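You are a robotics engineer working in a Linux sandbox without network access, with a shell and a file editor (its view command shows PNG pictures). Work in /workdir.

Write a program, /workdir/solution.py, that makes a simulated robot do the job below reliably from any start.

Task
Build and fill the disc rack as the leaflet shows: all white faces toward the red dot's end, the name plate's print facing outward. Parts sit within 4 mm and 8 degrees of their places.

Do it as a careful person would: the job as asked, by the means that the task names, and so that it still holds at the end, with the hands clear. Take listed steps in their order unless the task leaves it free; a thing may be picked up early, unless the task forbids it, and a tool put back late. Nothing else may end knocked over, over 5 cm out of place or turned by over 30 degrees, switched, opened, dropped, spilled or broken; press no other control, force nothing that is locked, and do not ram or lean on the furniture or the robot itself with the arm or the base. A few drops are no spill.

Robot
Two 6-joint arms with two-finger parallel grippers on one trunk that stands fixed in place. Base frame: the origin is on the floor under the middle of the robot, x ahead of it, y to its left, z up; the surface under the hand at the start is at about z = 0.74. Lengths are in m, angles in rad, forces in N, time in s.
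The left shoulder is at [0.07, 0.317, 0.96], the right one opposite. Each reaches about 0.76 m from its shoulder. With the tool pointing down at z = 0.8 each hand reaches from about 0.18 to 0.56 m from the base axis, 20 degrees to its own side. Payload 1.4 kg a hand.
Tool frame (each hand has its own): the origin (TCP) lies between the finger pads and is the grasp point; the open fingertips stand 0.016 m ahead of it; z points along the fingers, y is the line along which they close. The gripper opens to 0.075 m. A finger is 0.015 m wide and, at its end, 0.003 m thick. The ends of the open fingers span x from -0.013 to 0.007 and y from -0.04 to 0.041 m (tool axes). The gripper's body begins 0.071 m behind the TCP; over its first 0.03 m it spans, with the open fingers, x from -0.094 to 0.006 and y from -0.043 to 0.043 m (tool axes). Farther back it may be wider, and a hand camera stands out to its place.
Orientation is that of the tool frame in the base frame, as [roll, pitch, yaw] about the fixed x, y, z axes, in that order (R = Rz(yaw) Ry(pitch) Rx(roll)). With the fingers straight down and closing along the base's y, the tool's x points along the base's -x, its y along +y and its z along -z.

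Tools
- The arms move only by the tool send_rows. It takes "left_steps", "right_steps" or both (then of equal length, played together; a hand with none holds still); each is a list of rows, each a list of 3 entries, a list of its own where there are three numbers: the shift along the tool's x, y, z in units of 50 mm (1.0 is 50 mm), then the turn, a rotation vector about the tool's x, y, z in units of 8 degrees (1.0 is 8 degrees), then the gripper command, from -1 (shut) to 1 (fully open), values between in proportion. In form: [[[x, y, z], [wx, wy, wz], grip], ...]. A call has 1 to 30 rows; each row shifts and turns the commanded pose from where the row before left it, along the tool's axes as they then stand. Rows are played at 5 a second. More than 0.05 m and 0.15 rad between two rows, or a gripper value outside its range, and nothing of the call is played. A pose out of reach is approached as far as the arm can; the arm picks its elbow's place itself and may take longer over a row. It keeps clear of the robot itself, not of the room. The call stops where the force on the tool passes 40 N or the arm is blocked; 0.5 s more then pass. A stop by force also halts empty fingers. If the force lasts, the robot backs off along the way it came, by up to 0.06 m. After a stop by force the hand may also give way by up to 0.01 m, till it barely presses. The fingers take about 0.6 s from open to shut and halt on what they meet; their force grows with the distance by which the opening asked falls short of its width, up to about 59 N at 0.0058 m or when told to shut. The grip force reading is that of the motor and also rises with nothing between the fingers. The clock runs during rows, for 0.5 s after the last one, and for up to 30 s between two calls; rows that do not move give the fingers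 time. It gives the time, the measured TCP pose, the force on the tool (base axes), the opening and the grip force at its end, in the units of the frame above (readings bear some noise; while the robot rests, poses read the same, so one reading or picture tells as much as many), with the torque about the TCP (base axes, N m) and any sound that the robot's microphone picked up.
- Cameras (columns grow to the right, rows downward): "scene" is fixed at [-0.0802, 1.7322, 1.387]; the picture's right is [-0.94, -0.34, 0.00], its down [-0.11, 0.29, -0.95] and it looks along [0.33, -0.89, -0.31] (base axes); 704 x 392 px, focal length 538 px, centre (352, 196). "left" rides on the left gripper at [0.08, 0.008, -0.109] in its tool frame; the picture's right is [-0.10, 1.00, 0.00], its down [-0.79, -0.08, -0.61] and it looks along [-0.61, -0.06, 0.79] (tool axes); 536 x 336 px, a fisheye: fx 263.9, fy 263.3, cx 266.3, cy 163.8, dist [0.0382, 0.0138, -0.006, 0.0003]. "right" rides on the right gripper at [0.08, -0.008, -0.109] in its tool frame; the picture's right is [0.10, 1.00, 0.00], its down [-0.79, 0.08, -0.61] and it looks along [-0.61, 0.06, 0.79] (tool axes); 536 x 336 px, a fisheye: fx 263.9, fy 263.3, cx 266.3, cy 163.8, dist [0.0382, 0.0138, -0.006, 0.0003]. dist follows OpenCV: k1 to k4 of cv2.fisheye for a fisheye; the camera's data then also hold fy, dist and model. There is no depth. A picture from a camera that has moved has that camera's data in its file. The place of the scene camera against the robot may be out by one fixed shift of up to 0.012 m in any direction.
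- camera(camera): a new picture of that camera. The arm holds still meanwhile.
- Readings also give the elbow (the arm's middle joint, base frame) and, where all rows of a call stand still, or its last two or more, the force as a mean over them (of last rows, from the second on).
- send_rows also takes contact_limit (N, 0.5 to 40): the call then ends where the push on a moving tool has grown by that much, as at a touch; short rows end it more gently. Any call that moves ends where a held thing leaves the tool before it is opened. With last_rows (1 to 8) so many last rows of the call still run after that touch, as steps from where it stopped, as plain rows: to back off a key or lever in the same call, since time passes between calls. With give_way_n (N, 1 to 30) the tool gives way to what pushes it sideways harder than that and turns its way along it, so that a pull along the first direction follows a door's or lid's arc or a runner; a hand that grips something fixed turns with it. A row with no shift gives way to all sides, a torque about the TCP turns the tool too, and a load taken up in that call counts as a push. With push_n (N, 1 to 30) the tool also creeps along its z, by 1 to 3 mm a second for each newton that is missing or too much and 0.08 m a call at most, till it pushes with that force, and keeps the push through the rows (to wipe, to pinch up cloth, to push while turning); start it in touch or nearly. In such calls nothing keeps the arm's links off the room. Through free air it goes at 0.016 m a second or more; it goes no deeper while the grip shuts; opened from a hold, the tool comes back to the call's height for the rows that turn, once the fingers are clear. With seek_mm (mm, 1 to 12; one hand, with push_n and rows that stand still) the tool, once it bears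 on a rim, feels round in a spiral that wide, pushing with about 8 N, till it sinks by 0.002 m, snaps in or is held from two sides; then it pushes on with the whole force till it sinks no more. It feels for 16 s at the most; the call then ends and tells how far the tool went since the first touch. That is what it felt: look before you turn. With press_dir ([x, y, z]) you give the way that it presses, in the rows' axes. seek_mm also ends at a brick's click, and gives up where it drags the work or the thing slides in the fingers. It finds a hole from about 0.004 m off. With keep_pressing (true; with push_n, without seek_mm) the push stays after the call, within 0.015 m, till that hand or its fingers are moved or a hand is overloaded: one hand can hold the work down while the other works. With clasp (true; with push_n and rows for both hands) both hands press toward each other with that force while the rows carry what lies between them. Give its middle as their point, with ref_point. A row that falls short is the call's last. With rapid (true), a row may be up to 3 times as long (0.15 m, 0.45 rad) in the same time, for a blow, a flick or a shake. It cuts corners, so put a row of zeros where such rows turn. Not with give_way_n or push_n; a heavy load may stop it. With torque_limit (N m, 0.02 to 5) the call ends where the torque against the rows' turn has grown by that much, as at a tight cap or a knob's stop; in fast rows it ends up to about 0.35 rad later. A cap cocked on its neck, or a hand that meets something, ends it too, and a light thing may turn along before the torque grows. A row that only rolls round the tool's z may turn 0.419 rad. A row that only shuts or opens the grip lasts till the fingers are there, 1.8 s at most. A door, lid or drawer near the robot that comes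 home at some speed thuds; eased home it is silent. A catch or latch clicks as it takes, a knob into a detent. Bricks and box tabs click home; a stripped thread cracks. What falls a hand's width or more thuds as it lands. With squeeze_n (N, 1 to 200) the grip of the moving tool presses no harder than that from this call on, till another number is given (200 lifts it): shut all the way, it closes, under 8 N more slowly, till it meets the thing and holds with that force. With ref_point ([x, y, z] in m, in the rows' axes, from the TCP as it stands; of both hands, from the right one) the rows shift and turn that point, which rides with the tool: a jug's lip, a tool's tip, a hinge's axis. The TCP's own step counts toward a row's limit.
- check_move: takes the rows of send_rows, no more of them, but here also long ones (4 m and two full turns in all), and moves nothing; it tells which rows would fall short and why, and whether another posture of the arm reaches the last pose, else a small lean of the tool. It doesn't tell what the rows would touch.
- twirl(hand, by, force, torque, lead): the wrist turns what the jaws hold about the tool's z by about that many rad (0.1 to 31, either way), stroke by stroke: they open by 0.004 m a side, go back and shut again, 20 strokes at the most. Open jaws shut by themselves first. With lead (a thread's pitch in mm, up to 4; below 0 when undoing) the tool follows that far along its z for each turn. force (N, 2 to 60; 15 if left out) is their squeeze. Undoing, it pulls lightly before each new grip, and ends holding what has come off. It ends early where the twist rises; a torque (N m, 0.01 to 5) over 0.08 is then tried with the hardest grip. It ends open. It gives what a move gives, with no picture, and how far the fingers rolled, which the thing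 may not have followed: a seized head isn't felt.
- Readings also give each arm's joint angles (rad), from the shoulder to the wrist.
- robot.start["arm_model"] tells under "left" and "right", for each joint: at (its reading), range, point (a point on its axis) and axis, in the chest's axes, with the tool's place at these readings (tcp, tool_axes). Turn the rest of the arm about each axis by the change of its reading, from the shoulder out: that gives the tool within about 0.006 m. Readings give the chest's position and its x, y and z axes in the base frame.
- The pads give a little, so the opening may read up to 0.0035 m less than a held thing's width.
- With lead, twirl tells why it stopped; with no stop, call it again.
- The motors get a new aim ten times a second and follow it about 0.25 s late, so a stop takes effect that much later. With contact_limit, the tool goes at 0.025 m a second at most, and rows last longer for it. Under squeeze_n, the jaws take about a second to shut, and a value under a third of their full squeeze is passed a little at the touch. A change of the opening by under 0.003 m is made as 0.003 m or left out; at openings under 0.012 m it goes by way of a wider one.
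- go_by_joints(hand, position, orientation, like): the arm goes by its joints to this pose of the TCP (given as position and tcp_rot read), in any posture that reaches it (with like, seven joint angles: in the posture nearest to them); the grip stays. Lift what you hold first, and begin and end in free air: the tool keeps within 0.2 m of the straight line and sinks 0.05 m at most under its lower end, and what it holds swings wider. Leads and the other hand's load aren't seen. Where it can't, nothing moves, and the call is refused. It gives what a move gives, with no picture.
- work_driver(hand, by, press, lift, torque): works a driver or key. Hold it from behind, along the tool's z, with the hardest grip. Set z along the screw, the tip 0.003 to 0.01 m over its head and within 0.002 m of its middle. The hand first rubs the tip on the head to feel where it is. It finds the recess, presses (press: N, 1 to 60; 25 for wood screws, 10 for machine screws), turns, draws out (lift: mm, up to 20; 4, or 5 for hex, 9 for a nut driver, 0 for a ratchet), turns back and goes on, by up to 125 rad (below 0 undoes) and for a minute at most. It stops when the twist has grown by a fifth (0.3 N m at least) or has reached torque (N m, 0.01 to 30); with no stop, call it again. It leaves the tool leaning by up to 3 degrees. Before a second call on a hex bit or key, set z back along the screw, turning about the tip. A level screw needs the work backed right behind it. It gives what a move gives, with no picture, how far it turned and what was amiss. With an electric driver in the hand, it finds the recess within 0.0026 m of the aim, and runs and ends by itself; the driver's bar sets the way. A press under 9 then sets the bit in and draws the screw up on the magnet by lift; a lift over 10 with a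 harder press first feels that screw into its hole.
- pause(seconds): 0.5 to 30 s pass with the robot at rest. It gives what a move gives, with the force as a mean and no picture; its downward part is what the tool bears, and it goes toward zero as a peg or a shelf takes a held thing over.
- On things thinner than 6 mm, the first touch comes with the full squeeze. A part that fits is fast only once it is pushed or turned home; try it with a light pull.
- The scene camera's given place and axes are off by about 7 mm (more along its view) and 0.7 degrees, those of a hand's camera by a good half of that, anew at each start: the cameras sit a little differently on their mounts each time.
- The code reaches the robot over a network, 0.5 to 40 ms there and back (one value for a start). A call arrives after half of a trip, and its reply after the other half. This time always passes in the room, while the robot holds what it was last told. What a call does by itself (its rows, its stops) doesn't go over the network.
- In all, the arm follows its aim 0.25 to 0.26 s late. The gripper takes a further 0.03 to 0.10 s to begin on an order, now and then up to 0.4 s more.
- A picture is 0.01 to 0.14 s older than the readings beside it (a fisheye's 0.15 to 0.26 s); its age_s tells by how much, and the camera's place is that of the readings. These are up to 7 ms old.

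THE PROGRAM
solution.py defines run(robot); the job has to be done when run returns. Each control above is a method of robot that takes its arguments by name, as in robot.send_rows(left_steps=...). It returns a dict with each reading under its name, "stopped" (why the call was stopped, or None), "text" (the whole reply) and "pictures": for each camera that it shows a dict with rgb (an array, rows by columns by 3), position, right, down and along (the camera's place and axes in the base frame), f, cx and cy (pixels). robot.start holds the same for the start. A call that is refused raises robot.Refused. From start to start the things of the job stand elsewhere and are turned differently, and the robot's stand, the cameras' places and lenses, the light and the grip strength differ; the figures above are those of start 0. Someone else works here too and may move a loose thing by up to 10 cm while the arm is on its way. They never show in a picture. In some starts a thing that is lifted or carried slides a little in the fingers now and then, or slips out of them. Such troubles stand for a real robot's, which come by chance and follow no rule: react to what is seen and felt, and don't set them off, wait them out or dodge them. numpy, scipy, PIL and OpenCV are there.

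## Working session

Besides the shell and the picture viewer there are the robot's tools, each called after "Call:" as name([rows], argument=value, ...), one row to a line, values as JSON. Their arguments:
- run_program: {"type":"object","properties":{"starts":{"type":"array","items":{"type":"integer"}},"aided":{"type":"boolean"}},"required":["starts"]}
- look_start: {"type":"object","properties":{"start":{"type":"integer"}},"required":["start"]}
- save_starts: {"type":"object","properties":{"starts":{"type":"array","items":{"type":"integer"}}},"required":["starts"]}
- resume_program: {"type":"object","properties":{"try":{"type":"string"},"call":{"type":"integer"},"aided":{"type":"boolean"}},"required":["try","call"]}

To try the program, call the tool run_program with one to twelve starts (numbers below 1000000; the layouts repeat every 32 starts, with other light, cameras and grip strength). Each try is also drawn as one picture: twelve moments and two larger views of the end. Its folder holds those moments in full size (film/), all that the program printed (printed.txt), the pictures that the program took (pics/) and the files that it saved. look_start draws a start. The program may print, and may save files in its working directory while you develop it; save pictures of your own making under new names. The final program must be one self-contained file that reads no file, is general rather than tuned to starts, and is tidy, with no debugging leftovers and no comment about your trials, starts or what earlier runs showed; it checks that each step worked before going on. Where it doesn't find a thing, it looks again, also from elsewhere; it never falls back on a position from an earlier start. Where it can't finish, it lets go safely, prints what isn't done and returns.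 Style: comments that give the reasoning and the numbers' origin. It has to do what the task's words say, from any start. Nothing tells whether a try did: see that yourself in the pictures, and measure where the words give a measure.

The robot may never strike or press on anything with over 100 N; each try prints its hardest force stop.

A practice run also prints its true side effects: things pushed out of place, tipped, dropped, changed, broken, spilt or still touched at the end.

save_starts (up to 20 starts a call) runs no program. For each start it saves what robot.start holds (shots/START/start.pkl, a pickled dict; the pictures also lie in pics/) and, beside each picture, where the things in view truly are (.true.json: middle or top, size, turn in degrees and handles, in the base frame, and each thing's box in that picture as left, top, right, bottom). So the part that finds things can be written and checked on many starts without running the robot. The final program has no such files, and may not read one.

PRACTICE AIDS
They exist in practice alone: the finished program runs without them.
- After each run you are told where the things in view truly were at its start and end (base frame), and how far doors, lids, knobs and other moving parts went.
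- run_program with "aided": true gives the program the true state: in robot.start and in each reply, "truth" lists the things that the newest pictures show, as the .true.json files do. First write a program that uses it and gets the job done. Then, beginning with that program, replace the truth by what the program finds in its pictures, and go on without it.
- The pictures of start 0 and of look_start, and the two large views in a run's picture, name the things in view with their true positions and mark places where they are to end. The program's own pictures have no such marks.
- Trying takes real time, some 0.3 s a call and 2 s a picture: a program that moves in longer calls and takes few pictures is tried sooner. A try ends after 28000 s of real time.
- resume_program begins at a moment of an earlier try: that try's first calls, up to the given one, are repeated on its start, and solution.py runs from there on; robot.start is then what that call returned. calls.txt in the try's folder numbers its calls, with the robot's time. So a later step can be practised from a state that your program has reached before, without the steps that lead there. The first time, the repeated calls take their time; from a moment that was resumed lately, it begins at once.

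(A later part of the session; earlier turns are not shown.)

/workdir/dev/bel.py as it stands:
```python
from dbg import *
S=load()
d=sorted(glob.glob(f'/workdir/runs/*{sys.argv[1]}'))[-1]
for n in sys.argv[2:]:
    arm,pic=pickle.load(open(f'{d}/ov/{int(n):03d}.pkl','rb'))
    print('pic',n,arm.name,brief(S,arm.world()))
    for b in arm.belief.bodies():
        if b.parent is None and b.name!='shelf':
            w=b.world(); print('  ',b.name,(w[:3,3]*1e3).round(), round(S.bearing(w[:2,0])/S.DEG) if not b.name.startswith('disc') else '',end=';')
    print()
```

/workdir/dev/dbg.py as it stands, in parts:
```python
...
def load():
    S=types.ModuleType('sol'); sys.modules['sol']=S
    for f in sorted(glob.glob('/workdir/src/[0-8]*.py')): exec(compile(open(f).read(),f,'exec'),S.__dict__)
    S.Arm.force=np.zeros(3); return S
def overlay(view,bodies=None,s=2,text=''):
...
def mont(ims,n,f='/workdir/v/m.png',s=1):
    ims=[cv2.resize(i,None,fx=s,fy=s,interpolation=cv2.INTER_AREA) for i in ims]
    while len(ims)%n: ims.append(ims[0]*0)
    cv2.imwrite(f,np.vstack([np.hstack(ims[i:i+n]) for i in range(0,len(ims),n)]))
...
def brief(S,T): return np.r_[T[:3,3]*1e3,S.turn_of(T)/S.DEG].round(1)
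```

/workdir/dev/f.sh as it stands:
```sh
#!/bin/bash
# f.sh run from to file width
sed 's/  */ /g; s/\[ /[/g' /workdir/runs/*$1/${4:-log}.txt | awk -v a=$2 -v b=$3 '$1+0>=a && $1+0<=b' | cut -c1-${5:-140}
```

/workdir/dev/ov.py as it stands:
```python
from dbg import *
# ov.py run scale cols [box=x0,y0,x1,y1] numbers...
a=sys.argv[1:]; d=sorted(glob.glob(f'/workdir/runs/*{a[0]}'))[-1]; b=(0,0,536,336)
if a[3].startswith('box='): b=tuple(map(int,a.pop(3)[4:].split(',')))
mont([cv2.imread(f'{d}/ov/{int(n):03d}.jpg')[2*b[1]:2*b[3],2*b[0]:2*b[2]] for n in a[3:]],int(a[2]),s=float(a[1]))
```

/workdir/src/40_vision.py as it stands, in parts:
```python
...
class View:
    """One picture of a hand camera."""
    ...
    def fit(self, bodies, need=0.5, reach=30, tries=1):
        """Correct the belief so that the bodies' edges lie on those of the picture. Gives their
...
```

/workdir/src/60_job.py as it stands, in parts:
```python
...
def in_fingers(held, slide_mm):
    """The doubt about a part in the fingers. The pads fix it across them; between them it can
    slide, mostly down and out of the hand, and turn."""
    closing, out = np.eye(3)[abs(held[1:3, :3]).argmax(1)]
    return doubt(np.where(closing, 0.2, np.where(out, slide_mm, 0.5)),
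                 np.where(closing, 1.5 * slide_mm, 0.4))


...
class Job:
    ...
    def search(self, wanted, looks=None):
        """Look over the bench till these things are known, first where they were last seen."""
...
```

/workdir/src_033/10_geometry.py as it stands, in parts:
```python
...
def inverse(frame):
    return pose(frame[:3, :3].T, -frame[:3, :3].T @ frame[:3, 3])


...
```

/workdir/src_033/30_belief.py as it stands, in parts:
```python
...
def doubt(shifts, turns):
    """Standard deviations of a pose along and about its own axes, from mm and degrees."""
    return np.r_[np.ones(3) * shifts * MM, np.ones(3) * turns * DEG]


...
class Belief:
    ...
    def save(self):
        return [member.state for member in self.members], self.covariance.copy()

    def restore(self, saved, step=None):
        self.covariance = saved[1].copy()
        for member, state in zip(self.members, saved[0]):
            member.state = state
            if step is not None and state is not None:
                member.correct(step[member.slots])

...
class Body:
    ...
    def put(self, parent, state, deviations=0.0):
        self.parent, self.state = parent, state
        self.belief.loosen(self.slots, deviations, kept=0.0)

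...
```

```bash
cd /workdir/dev; grep -nE "PLAN|SETBACK|PULL|TOWED|RELAY|DRAG|GONE|SHIFTED|STOPPED|SEATED|SLID" ../runs/036_start348/log.txt | cut -c1-120 | head -40; python3 bel.py 036_start348 100
```

```text
11:82s c38 p12 PLAN rail right 0.3 right 0.14 5 5 
19:122s c63 p20 SEATED rail 0.9 True pli:0.88
20:122s c63 p20 PLAN divider no. 1 left 0.81 right 0.45 44 22 
33:180s c104 p33 SEATED divider no. 1 0.71 True pli:0.85
34:180s c104 p33 PLAN divider no. 2 left 0.84 right 0.33 37 8 
53:250s c159 p52 SEATED divider no. 2 0.66 True pli:0.83
54:250s c159 p52 PLAN divider no. 3 right 1.76 right 0.77 12 12 
63:280s c185 p61 SEATED divider no. 3 0.83 True pli:0.85
64:280s c185 p61 PLAN divider no. 4 right 0.81 right 0.65 11 11 
74:312s c213 p71 SEATED divider no. 4 0.84 True pli:0.84
75:312s c213 p71 PLAN divider no. 5 left 1.19 right 0.19 38 7 
89:372s c257 p85 SEATED divider no. 5 0.83 True pli:0.81
90:372s c257 p85 PLAN divider no. 6 left 0.85 right 0.18 44 7 
138:508s c387 p132 SETBACK the divider no. 6 does not go in 
139:509s c388 p132 PLAN divider no. 6 right 0 right 0.62 7 7 
172:583s c475 p164 SETBACK the divider no. 6 does not go in 
173:584s c476 p164 PLAN divider no. 6 right 0 right 1.02 7 7 
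208:658s c564 p198 SETBACK the divider no. 6 does not go in 
209:660s c565 p198 PLAN divider no. 6 right 0 right 1.41 7 7 
245:740s c658 p233 SETBACK the divider no. 6 does not go in 
246:741s c659 p233 PLAN divider no. 6 right 0 right 1.82 7 7 
278:811s c742 p264 SETBACK the divider no. 6 does not go in 
279:813s c743 p264 PLAN divider no. 6 right 0 right 2.23 7 7 
311:883s c823 p295 SETBACK the divider no. 6 does not go in 
336:1029s c906 p319 PLAN divider no. 6 right 0 right 2.65 7 7 
376:1124s c1011 p358 SETBACK the divider no. 6 does not go in 
377:1125s c1012 p358 PLAN divider no. 6 right 0 right 3.04 7 7 
412:1204s c1103 p392 SETBACK the divider no. 6 does not go in 
413:1205s c1104 p392 PLAN divider no. 6 right 0 right 3.43 7 7 
450:1286s c1200 p428 SETBACK the divider no. 6 does not go in 
451:1288s c1201 p428 PLAN divider no. 6 right 0 right 3.84 7 7 
485:1364s c1288 p461 SETBACK the divider no. 6 does not go in 
486:1366s c1289 p461 PLAN divider no. 6 right 0 right 4.23 7 7 
492:1377s c1303 p466 SETBACK the hand stays 4 mm off its aim at the rail 
493:1379s c1304 p466 PLAN divider no. 6 right 0 right 4.67 7 7 
526:1452s c1388 p498 SETBACK the divider no. 6 does not go in 
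pic 100 right [ 507.6 -177.3  840.    -3.5  156.1    0.5]
   plinth [ 493. -139.  740.] -87;   holder [465. 139. 740.] -102;   leaflet [ 624. -237.  740.] -93;   disc no. 1 [ 546. -423.  745.] ;   disc no. 2 [262. -83. 745.] ;   disc no. 3 [ 440. -359.  745.] ;   disc no. 4 [ 439. -460.  745.] ;   disc no. 5 [ 423. -576.  745.] ;   disc no. 6 [ 337. -459.  745.] ;   disc no. 7 [ 554. -504.  745.] ;   disc no. 8 [ 288. -538.  745.] ;
```

```bash
cd /workdir/dev; bash f.sh 036_start348 340 520 log 130; python3 ov.py 036_start348 1.0 3 box=170,40,390,220 82 83 98 99 101 102
```

```text
341s c232 p77 aim divider no. 5 [0.7 -0.3 1.5 0.3 0.5 -0.4] div:0.86
344s c235 p78 aim divider no. 5 [1.3 0.4 -0.3 -0.1 0.5 -0. ] div:0.78
357s c242 p79 aim rail [-1.6 -2.2 1.5 0.6 0.1 -0.3] pli:0.83 div:0.85
359s c244 p80 aim rail [0.9 0.6 1.1 0.1 1.7 0.4] pli:0.82 div:0.88
362s c247 p81 aim rail [0.2 0.6 -1.4 -0.1 -0.3 0.4] pli:0.81 div:0.93
364s c249 p82 A divider no. 5 [0.33 3.66 -2.99] [-12.83 -0.13 0.11] [3.1 1.1 2. ] pli:0.82 div:0.98
367s c251 p83 B divider no. 5 [-0.91 0.29 -9.16] [-0.17 -0.01 -0.28] [1.3 1.4 0.2] pli:0.82 div:0.61
368s c253 p84 C divider no. 5 [-0.74 0.16 -16.58] [-0.32 -0.21 -0.29] [-0.2 0.3 2.6] pli:0.82 div:0.72
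372s c257 p85 SEATED divider no. 5 0.83 True pli:0.81
372s c257 p85 PLAN divider no. 6 left 0.85 right 0.18 44 7 
382s c261 p86 aim divider no. 6 [2.1 0. 1.3 -0.4 -0.1 -0. ] hol:0.86
383s c263 p87 aim divider no. 6 [-1. 1.2 -0.3 -0.2 -0.2 -0. ] hol:0.87
384s c265 p88 aim divider no. 6 [-1.3 0.5 -0.5 0.1 -0.3 0.3] hol:0.85
396s c271 p89 given [-1.1 -0. -1. 0.1 0.7 0.1] div:0.63 div:0.00
403s c274 p90 aim divider no. 6 [1.8 0.7 -0.5 -0.9 0. 0.1] div:0.86
405s c276 p91 aim divider no. 6 [3.5 -1.7 -2.6 -0.1 0.6 1. ] div:0.81
407s c279 p92 aim divider no. 6 [0.8 -0.5 -1.8 0.2 0.2 -0. ] div:0.96
423s c286 p93 aim rail [2.3 0.7 0.7 0.2 0.5 -0.3] pli:0.81 div:0.85
426s c289 p94 aim rail [-0.7 1.2 -0.5 -0.7 0.2 -0. ] pli:0.81 div:0.91
427s c291 p95 aim rail [0.5 0.6 -0.3 -0.4 2.1 0.2] pli:0.82 div:0.87
429s c293 p96 aim rail [0.2 -1.3 0.5 -0.1 -1.4 0.3] pli:0.83 div:0.80
431s c296 p97 aim rail [-3.3 -0.5 -0.9 0.4 -2.4 0.3] pli:0.82 div:0.95
433s c298 p98 A divider no. 6 [0.26 4.16 -1.02] [-12.84 -0.19 0.28] [1.8 -0.3 0.8] pli:0.81 div:0.76
434s c300 p99 R divider no. 6 [0.22 4.03 -1.52] [-13.01 -0.17 0.28] [1.8 1.5 5.6] pli:0.82 div:0.74
438s c304 p100 aim rail [1.5 1.3 0.6 -0.5 3.6 -0.4] pli:0.82 div:0.84
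439s c306 p101 aim rail [2. -0.8 -0.2 -0.2 -1.1 -0. ] pli:0.83 div:0.83
441s c308 p102 A divider no. 6 [-0.16 3.08 -0.73] [-12.39 0.04 -0.09] [1.5 1.7 9.1] pli:0.82 div:0.87
442s c310 p103 R divider no. 6 [-0.12 3.27 -0.94] [-12.69 -0.04 0.1 ] [0.3 1.2 13.3] pli:0.82 div:0.87
446s c314 p104 aim rail [-0.3 0.4 0.5 0.1 0.1 0.1] pli:0.82 div:0.90
448s c316 p105 A divider no. 6 [-0.43 4.6 -0.61] [-12.96 -0.18 0.14] [-3.5 0.1 4. ] pli:0.83 div:0.89
449s c318 p106 R divider no. 6 [-0.6 4.71 -0.59] [-12.7 -0.14 -0.08] [-6.3 -1.6 8.2] pli:0.83 div:0.87
452s c322 p107 aim rail [1. -0.6 -0.2 -0.1 -0.1 -0.3] pli:0.84 div:0.87
454s c324 p108 A divider no. 6 [-0.62 4.83 -1.27] [-12.99 -0.41 -0. ] [3.8 2.7 6.7] pli:0.82 div:0.88
457s c328 p109 aim rail [-0.4 1.4 0.5 -0.2 0.1 -0.1] pli:0.81 div:0.90
459s c330 p110 aim rail [0.5 1.1 -0.2 -0.3 0.1 0.1] pli:0.82 div:0.94
461s c332 p111 A divider no. 6 [0.39 4.47 -1.26] [-12.73 -0.08 0.13] [1.9 0.3 6.9] pli:0.81 div:0.84
462s c334 p112 R divider no. 6 [0.34 4.66 -1.54] [-13.1 -0.17 0.14] [2.2 1.6 11.5] pli:0.82 div:0.84
465s c338 p113 aim rail [0.3 0.5 0.7 0.2 0.1 -0.3] pli:0.83 div:0.89
467s c340 p114 A divider no. 6 [-1.8 4.45 -0.85] [-12.76 -0.28 0. ] [0.8 -0.7 6.3] pli:0.82 div:0.87
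471s c344 p115 aim rail [-0.2 -1.8 0.3 0.1 0. -0.1] pli:0.83 div:0.88
472s c346 p116 aim rail [0.1 -1.7 -0.2 0.2 0.1 -0.1] pli:0.83 div:0.89
474s c348 p117 aim rail [-0.9 -0.2 -0.7 -0.1 -0. 0.4] pli:0.80 div:0.88
476s c350 p118 A divider no. 6 [1.88 4.49 -0.67] [-12.79 0.01 0.05] [-0.1 1.1 4.3] pli:0.82 div:0.88
479s c354 p119 aim rail [-0.1 2.8 0.2 -0.3 -0.3 0. ] pli:0.82 div:0.92
480s c356 p120 aim rail [-2.4 0.2 -1.7 -0. -1.4 -0. ] pli:0.82 div:0.78
482s c358 p121 aim rail [0.5 -0.9 -1. -0.1 0.9 -0.3] pli:0.83 div:0.91
484s c360 p122 A divider no. 6 [-1.57 4.43 -0.91] [-13.11 0.1 -0.29] [3.1 0.7 2. ] pli:0.81 div:0.87
487s c364 p123 aim rail [-0.8 -1.4 1.8 0.2 0. 0.2] pli:0.82 div:0.88
488s c366 p124 aim rail [-1.6 -0.5 -1.4 0.1 1. 0.4] pli:0.82 div:0.82
490s c368 p125 A divider no. 6 [0.85 5.6 -1.93] [-13.08 0.16 0.16] [0.3 -0.2 6.6] pli:0.82 div:0.87
493s c372 p126 aim rail [0.2 0.8 0.7 -0.3 -1.3 0.1] pli:0.83 div:0.85
496s c375 p127 aim rail [-1.8 0.5 -2.7 0.2 -0.8 -0.2] pli:0.81 div:0.82
497s c377 p128 aim rail [-0. 1.2 0.7 -0.1 2.1 -0.2] pli:0.82 div:0.87
499s c380 p129 aim rail [1.8 -0.9 1.2 0.2 -1.3 0.1] pli:0.83 div:0.83
501s c382 p130 A divider no. 6 [0.35 1.43 -1.1 ] [-11.55 -0.14 0.08] [4. 1.7 6. ] pli:0.81 div:0.73
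503s c384 p131 R divider no. 6 [-0.19 2.81 -2.79] [-12.88 -0.13 0.09] [-0.3 0.1 8.8] pli:0.00 div:0.82
506s c386 p132 B divider no. 6 [-0.06 2.43 3.94] [-1.69 0.15 -0.28] [-4. -1.4 21.4] pli:0.81 div:0.84
508s c387 p132 SETBACK the divider no. 6 does not go in 
509s c388 p132 PLAN divider no. 6 right 0 right 0.62 7 7 
512s c391 p133 aim rail [1.1 2.1 1.3 0.5 -0.5 -0.3] pli:0.81 div:0.88
514s c393 p134 aim rail [1.1 -0.3 1.6 -0.4 0.6 0.1] pli:0.82 div:0.82
516s c395 p135 A divider no. 6 [-0.8 4.83 -1.15] [-13.12 0.22 0.12] [-0.4 -0.4 7. ] pli:0.82 div:0.90
519s c399 p136 aim rail [-3.3 -0.9 -1.2 0.4 -1.4 0.3] pli:0.83 div:0.82
```

View /workdir/v/m.png

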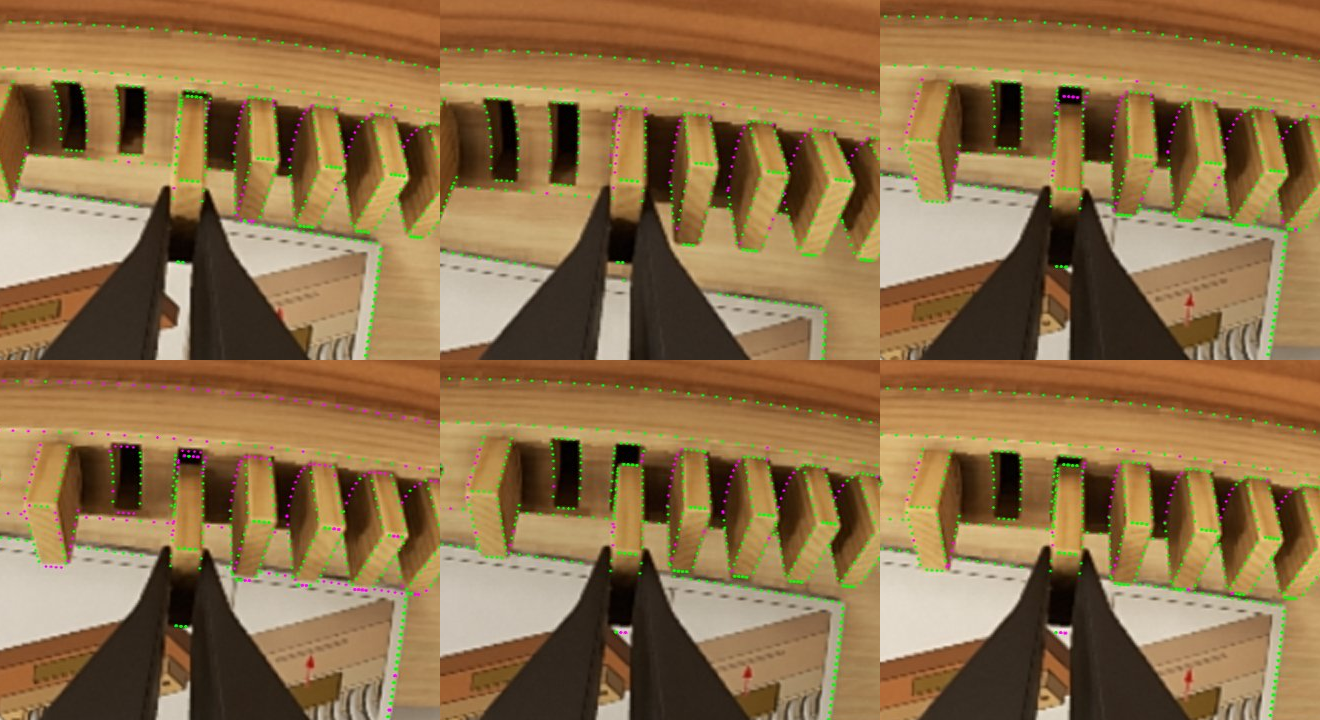

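```bash
cd /workdir/dev; bash f.sh 036_start348 384 426 moves 200; python3 ov.py 036_start348 0.7 3 box=120,40,420,280 88 89 90 91 92 93
```

```text
384.5 c264 left 3 {} [485.6 164. 788. ] [2.1 68.2 52.2 77.1 48.3 -68. ] [2.2 1.4 0.3] 49.6
385.6 c266 left 1 {} [487.3 165.5 786.2] [2.2 68.7 51.5 77.2 48. -67.7] [1.3 0.2 -0.1] 49.6
386.9 c267 left 3 {} [485.7 165.8 784.6] [2.3 68.5 52.3 76.6 48.1 -67.8] [-1.6 -0.2 0. ] 28.9
388.3 c268 left 4 {} [485.7 165.6 822.5] [2.2 63.6 52.9 81. 48.1 -67.9] [1.7 0.4 -2.8] 28.9
394.9 c269 left 30 {} [348.2 18.3 969.3] [-26.8 28. 68.5 91.1 58.9 110.8] [1.9 -0.8 1.7] 28.9
395.6 c270 left 1 {} [348.6 18.3 968.9] [-26.8 28. 68.5 91. 59. 110.9] [-0.7 0.8 2.1] 28.9
402.1 c272 right 28 {} [285.2 -73.7 974.1] [46.8 -34.1 157.6 -15.7 -11.2 -103.7] [3.1 1.3 0.8] 27.0
403.0 c273 right 2 {} [284.1 -74. 975.8] [46.7 -35.1 157.5 -14.6 -11.6 -104.2] [0.1 1.6 -1.4] 27.0
404.8 c275 right 5 {} [306.4 -34. 987.3] [49.7 -21.2 148. -18.4 -9.2 -103.8] [-3.2 -2.6 -1. ] 27.0
406.1 c277 right 3 {} [321.2 -14.9 982.5] [50.4 -12.8 144.1 -22.9 -7.9 -102.7] [-1.8 -3.6 0.5] 27.0
407.0 c278 right 2 {} [321.9 -14.3 979.2] [50.4 -11.9 144.1 -23.4 -7.8 -102.6] [-1.1 -2.3 1.3] 27.0
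408.6 c280 right 3 {} [321.7 -14.6 979. ] [50.4 -11.9 144.3 -23.9 -7.8 -102.5] [0.2 -0.8 2.8] 7.0
410.1 c281 left 2 {} [349. 17.7 967.3] [-26.8 28. 68.9 90.4 59. 111. ] [2.9 0.2 1.2] 49.6
411.7 c282 left 5 {} [408.4 74.2 969. ] [-16.4 35.4 56.8 101.5 57. 117.5] [2. 0.5 -0.4] 49.6
416.6 c283 left 22 {} [305.2 400.9 974.5] [21.7 8.9 82.7 89.4 -0.1 3.4] [4.9 1.8 1.4] 49.6
422.2 c284 right 25 {} [508.6 -174.8 875.3] [16.7 33.2 72.6 50.2 6. 10.9] [-5.7 -2.2 -0.4] 7.0
423.1 c285 right 2 {} [508.2 -174.3 874.2] [17. 33.7 71.9 51. 6.6 11.1] [2.1 1.2 0.4] 7.0
424.9 c287 right 4 {} [505.1 -174.9 842.1] [17. 36. 75.7 45.6 6.6 11.2] [0. -0.7 1.4] 7.0
425.8 c288 right 2 {} [506.1 -174.5 840.8] [17.1 36.2 75.6 45.4 6.7 11.1] [-2.1 -1.1 0.7] 7.0
```

View /workdir/v/m.png

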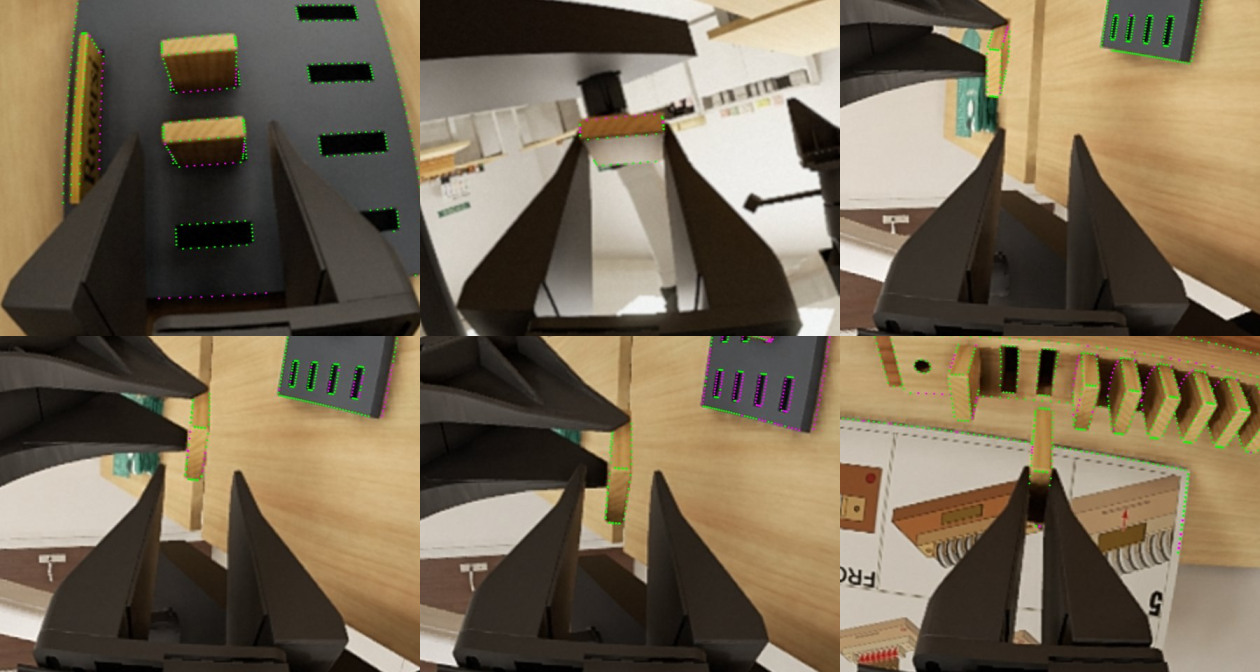

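```bash
cd /workdir/dev; cat > hg.py <<'E'
from dbg import *
S=load(); S.NOTE=lambda *a:None
d=sorted(glob.glob(f'/workdir/runs/*{sys.argv[1]}'))[-1]
ims=[]
for n in sys.argv[2:]:
    arm,pic=pickle.load(open(f'{d}/ov/{int(n):03d}.pkl','rb'))
    v=S.View(arm.camera,pic); part=arm.load()
    if part is None: continue
    out=[]
    b=arm.belief.save()
    for dv in (S.in_fingers(part.gripped,.5),S.in_fingers(part.gripped,3),S.doubt((.2,3,3),(5,.4,.4))):
        arm.belief.restore(b); part.put(arm,part.gripped,dv)
        f=v.fit([part],need=.1,tries=3)
        out.append(f'{f:.2f} {brief(S,S.inverse(part.gripped)@part.state)[1:4]}')
    print(n,part.name,*out,sep=' | ')
    ims.append(overlay(v,[part],s=5)[5*70:5*190,5*240:5*310]); ims.append(cv2.resize(pic['rgb'][70:190,240:310,::-1],None,fx=5,fy=5,interpolation=cv2.INTER_CUBIC))
mont(ims[:8],4)
E
python3 hg.py 036_start348 93 94 101 79 80 81 104 107 109 133 134
```

```text
93 | divider no. 6 | 0.85 [-1.1  0.5 -0.5] | 0.87 [0.1 4.  2.9] | 0.87 [0.3 4.3 2.9]
94 | divider no. 6 | 0.91 [-1.3  0.5 -0.8] | 0.81 [ 0.5 -1.2 12. ] | 0.81 [ 2.6  1.9 10.6]
101 | divider no. 6 | 0.84 [-1.2  0.6 -0.9] | 0.86 [-0.2  3.6  2.7] | 0.86 [-2.2  0.7  3.9]
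79 | divider no. 5 | 0.83 [ 0.7  0.1 -0.3] | 0.85 [ 1.1  0.9 -0.7] | 0.76 [ 4.1  4.2 11.6]
80 | divider no. 5 | 0.88 [ 0.   0.3 -1.7] | 0.88 [ 0.5  1.1 -2.1] | 0.88 [ 0.8  1.5 -2.2]
81 | divider no. 5 | 0.93 [-0.   0.2 -1.7] | 0.80 [-0.1  1.3 17.2] | 0.76 [ 5.9  5.9 15.2]
104 | divider no. 6 | 0.90 [-1.2  0.7 -0.9] | 0.82 [ 0.3 -2.5 13.7] | 0.91 [ 3.8  2.8 10.9]
107 | divider no. 6 | 0.87 [-1.4  0.2 -0.7] | 0.80 [-0.4  3.3  3.2] | 0.88 [-3.5 -1.1  4.9]
109 | divider no. 6 | 0.94 [-1.3  0.4 -0.7] | 0.71 [ 0.2 -2.4 13.7] | 0.82 [5.1 3.8 5. ]
133 | divider no. 6 | 0.88 [-0.9  0.3 -0.2] | 0.76 [ 0.4 -1.5 11.9] | 0.81 [ 2.7  1.9 10.4]
134 | divider no. 6 | 0.84 [-1.3  0.  -0.5] | 0.71 [-0.1 -0.6  9.6] | 0.75 [ 1.9 -3.5 18.1]
```

View /workdir/v/m.png

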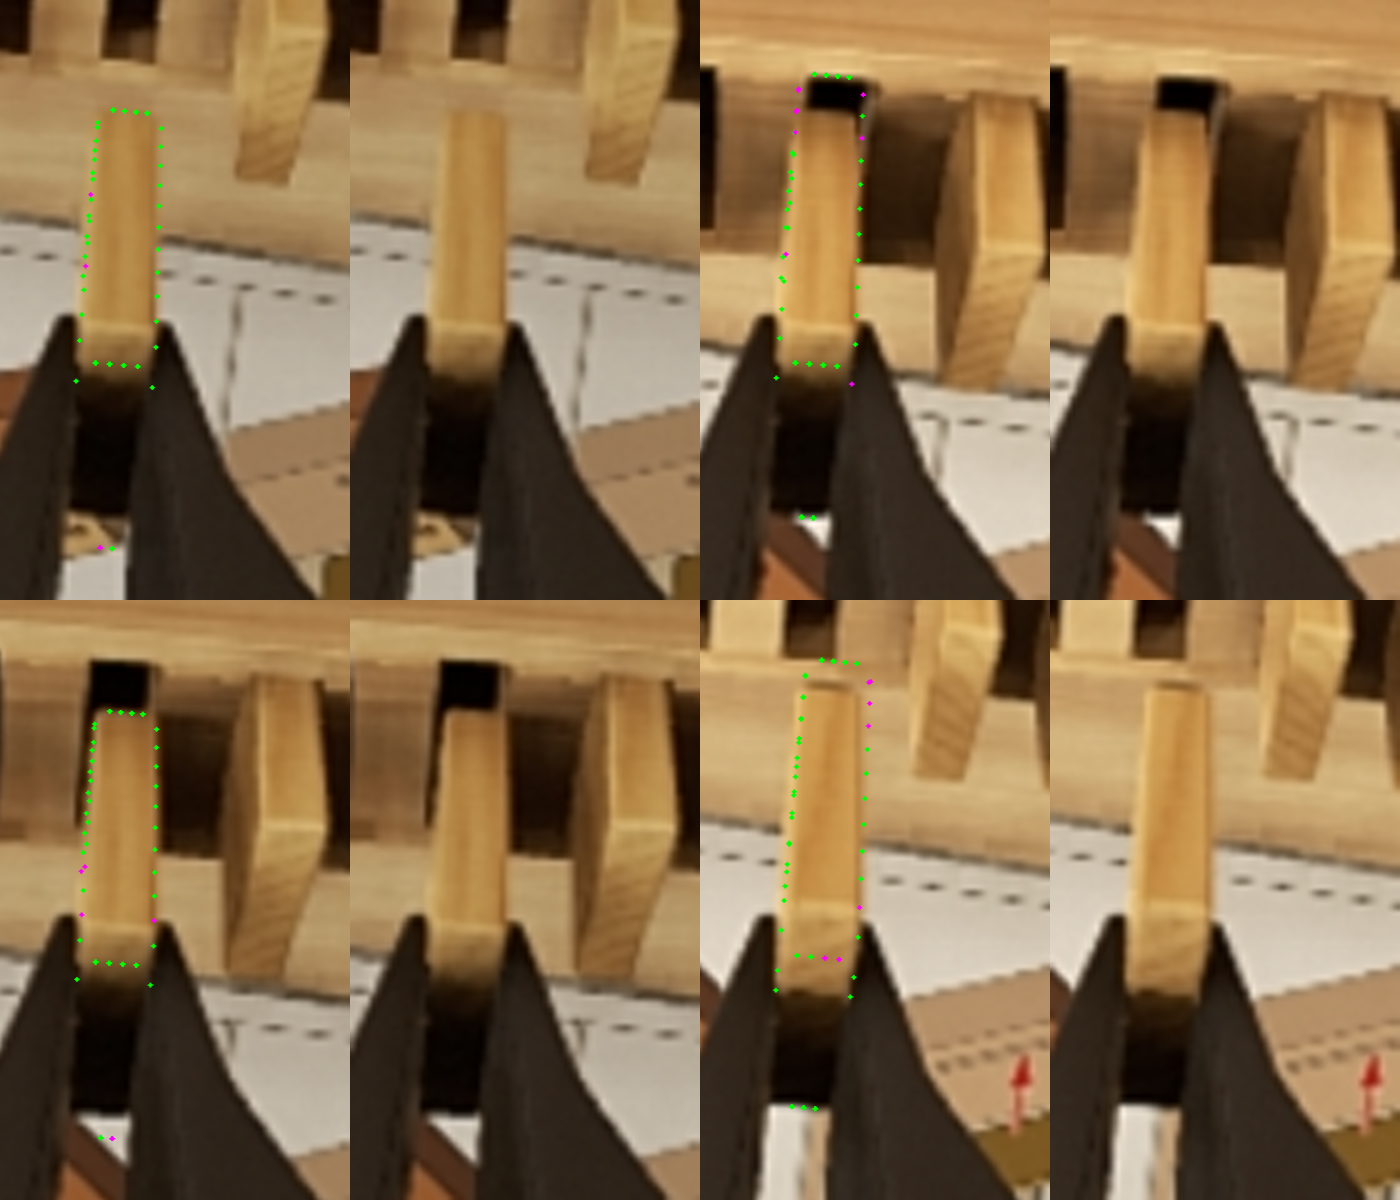

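```bash
cd /workdir/dev; cat > st.py <<'E'
import glob,re,collections,numpy as np,sys
rows=[]
for d in sorted(glob.glob('/workdir/runs/0*/log.txt')):
    if not int(sys.argv[1])<=int(d[14:17])<=int(sys.argv[2]) or '036_start348' in d: continue
    att=None; n=0
    for l in open(d):
        m=re.search(r' ([ARBC]) divider no. \d \[([^\]]*)\] \[([^\]]*)\] \[([^\]]*)\]',l)
        if 'SEATED' in l: n=0
        if not m: continue
        g=np.array(m[2].split(),float)
        if m[1]=='A': n+=1; att=dict(a=g,n=n,b=None,c=None,run=d[14:28]); rows.append(att)
        if m[1]=='R': att['a']=g
        if m[1]=='B': att['b']=g
        if m[1]=='C': att['c']=g
for name,sel in (('first',lambda r:r['n']==1),('2-4',lambda r:1<r['n']<5),('5+',lambda r:r['n']>=5)):
    R=[r for r in rows if sel(r)]
    c=collections.Counter('ok' if r['c'] is not None else 'Bfail' if r['b'] is not None else 'A centred' if abs(r['a'][0])<.45 else 'A off' for r in R)
    print(name,len(R),dict(c))
A=np.array([r['a'] for r in rows if r['b'] is None and abs(r['a'][0])>1]); print('on rib: along, depth',A[:,1:].mean(0),A[:,1:].std(0),len(A))
A=np.array([r['a'] for r in rows if r['b'] is None and abs(r['a'][0])<.45]); print('centred fail',A[:,1:].mean(0),A[:,1:].std(0),len(A))
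A=np.array([r['a'] for r in rows if r['c'] is not None]); print('ok',A.mean(0),A.std(0),len(A))
A=np.array([r['a'] for r in rows if r['c'] is None and r['b'] is not None]); print('Bfail',A.mean(0),A.std(0),len(A))
for lo,hi in((0,.25),(.25,.5),(.5,.75),(.75,1),(1,1.5),(1.5,9)):
    R=[r for r in rows if lo<=abs(r['a'][0])<hi and r['n']<4]; print(lo,hi,len(R),'ok %.2f Bfail %.2f'%(np.mean([r['c'] is not None for r in R]),np.mean([r['c'] is None and r['b'] is not None for r in R])))
E
python3 st.py 27 36
```

```text
first 315 {'Bfail': 59, 'A off': 55, 'ok': 201}
2-4 212 {'ok': 95, 'A off': 73, 'Bfail': 44}
5+ 57 {'A off': 22, 'ok': 19, 'Bfail': 16}
on rib: along, depth [ 3.47381818 -1.30254545] [0.89416389 0.93866872] 55Traceback (most recent call last):
  File "/workdir/dev/st.py", line 20, in <module>
    A=np.array([r['a'] for r in rows if r['b'] is None and abs(r['a'][0])<.45]); print('centred fail',A[:,1:].mean(0),A[:,1:].std(0),len(A))
                                                                                                      ~^^^^^^
IndexError: too many indices for array: array is 1-dimensional, but 2 were indexed
```

```bash
cd /workdir/dev; sed -i "s/if m\[1\]=='R': att\['a'\]=g/if m[1]=='R' or m[1]=='C' and att['b'] is None: att['a']=g; continue/" st.py; python3 st.py 27 36
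```

```text
first 315 {'Bfail': 59, 'A off': 55, 'ok': 201}
2-4 212 {'ok': 95, 'A off': 73, 'Bfail': 44}
5+ 57 {'A off': 22, 'ok': 19, 'Bfail': 16}
on rib: along, depth [ 3.47381818 -1.30254545] [0.89416389 0.93866872] 55Traceback (most recent call last):
  File "/workdir/dev/st.py", line 20, in <module>
    A=np.array([r['a'] for r in rows if r['b'] is None and abs(r['a'][0])<.45]); print('centred fail',A[:,1:].mean(0),A[:,1:].std(0),len(A))
                                                                                                      ~^^^^^^
IndexError: too many indices for array: array is 1-dimensional, but 2 were indexed
```

```bash
cd /workdir/dev; sed -i "/centred fail/d" st.py; cat >> st.py <<'E'
print(np.sort([abs(r['a'][0]) for r in rows if r['b'] is None])[:30])
B=np.array([np.r_[r['a'],r['b']] for r in rows if r['c'] is None and r['b'] is not None and r['n']<3]); print(B.round(1)[:40])
E
python3 st.py 27 36
```

```text
first 315 {'Bfail': 59, 'A off': 55, 'ok': 201}
2-4 212 {'ok': 95, 'A off': 73, 'Bfail': 44}
5+ 57 {'A off': 22, 'ok': 19, 'Bfail': 16}
on rib: along, depth [ 3.47381818 -1.30254545] [0.89416389 0.93866872] 55
ok [-0.12492063  3.23926984 -3.83292063] [0.43499124 1.20437421 0.84489487] 315
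Bfail [ 0.40117647  4.51159664 -3.12857143] [0.9419934  0.77306873 0.34295867] 119
0 0.25 143 ok 0.87 Bfail 0.13
0.25 0.5 107 ok 0.83 Bfail 0.17
0.5 0.75 107 ok 0.37 Bfail 0.19
0.75 1 55 ok 0.29 Bfail 0.27
1 1.5 47 ok 0.09 Bfail 0.30
1.5 9 29 ok 0.10 Bfail 0.38
[0.5  0.5  0.5  0.5  0.52 0.52 0.52 0.53 0.53 0.54 0.55 0.55 0.56 0.56
 0.56 0.56 0.57 0.57 0.58 0.58 0.59 0.59 0.6  0.6  0.61 0.62 0.63 0.63
 0.64 0.64]
[[ 2.1  5.3 -3.4  1.8  3.8 -1.2]
 [ 0.9  3.  -2.7  0.8  3.8 -1.1]
 [-1.1  4.2 -3.2 -1.1  4.7 -1. ]
 [-0.6  4.2 -3.3 -0.5  4.3 -1. ]
 [ 0.3  3.9 -2.9  0.2  4.3 -0.3]
 [ 0.8  5.  -3.5  0.5  5.2 -0.6]
 [-1.2  4.4 -3.6 -0.3  3.2 -1.6]
 [-0.9  5.  -3.3 -0.7  5.2 -0.1]
 [ 0.7  4.5 -3.   0.6  5.  -0.2]
 [ 0.8  4.6 -3.   0.1  3.9 -1. ]
 [ 0.4  4.9 -3.2  0.2  4.4 -1.2]
 [-1.4  4.  -2.6 -1.1  5.  -0.6]
 [ 0.8  6.2 -3.3  0.8  2.  -1.8]
 [-1.4  4.7 -3.3 -1.2  3.2 -0.6]
 [-0.3  4.8 -3.4 -0.5  5.  -0.2]
 [ 0.4  4.3 -3.1  0.4  4.4 -1.3]
 [ 0.1  3.8 -2.8  0.1  4.2 -1.6]
 [-0.6  3.8 -2.7 -0.1  4.2  0.4]
 [ 0.2  4.3 -2.8 -0.1  3.5 -0.6]
 [-0.2  3.5 -2.7  0.1  2.   0.4]
 [-0.8  4.5 -3.1 -0.2  3.4 -1.3]
 [ 1.3  4.4 -2.8 -0.   2.2 -0.5]
 [ 0.4  6.9 -4.   1.1  4.7 -2.1]
 [ 1.   4.2 -3.   0.8  3.5 -0.3]
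 [ 0.4  4.4 -2.9  0.4  2.1  0.1]
 [ 0.4  5.7 -3.7  0.2  3.3 -1.1]
 [ 0.2  4.3 -3.  -0.4  3.8 -0.9]
 [-0.2  5.4 -3.5 -0.6  2.  -0.5]
 [ 0.   4.2 -3.1 -0.3  2.7 -0.3]
 [ 0.8  4.2 -2.8  0.4  4.2 -0.1]
 [ 0.4  5.7 -3.7  0.1  4.7 -2.9]
 [ 0.5  4.1 -3.1  0.1  3.7 -0.6]
 [ 0.8  4.5 -2.9  0.4  3.4 -0.9]
 [ 0.5  5.  -3.2  0.   4.2 -0. ]
 [ 0.3  5.9 -3.6  0.1  3.9 -0.3]
 [ 0.2  5.6 -2.6 -0.2  4.9 -1.1]
 [ 0.2  4.  -2.8  0.   4.7 -0.2]
 [-0.9  4.2 -2.9 -0.6  5.2  0.1]
 [ 0.2  4.8 -3.1  0.2  4.7 -0.2]
 [-2.6  5.8 -3.4 -2.4  5.7 -0.4]]
```

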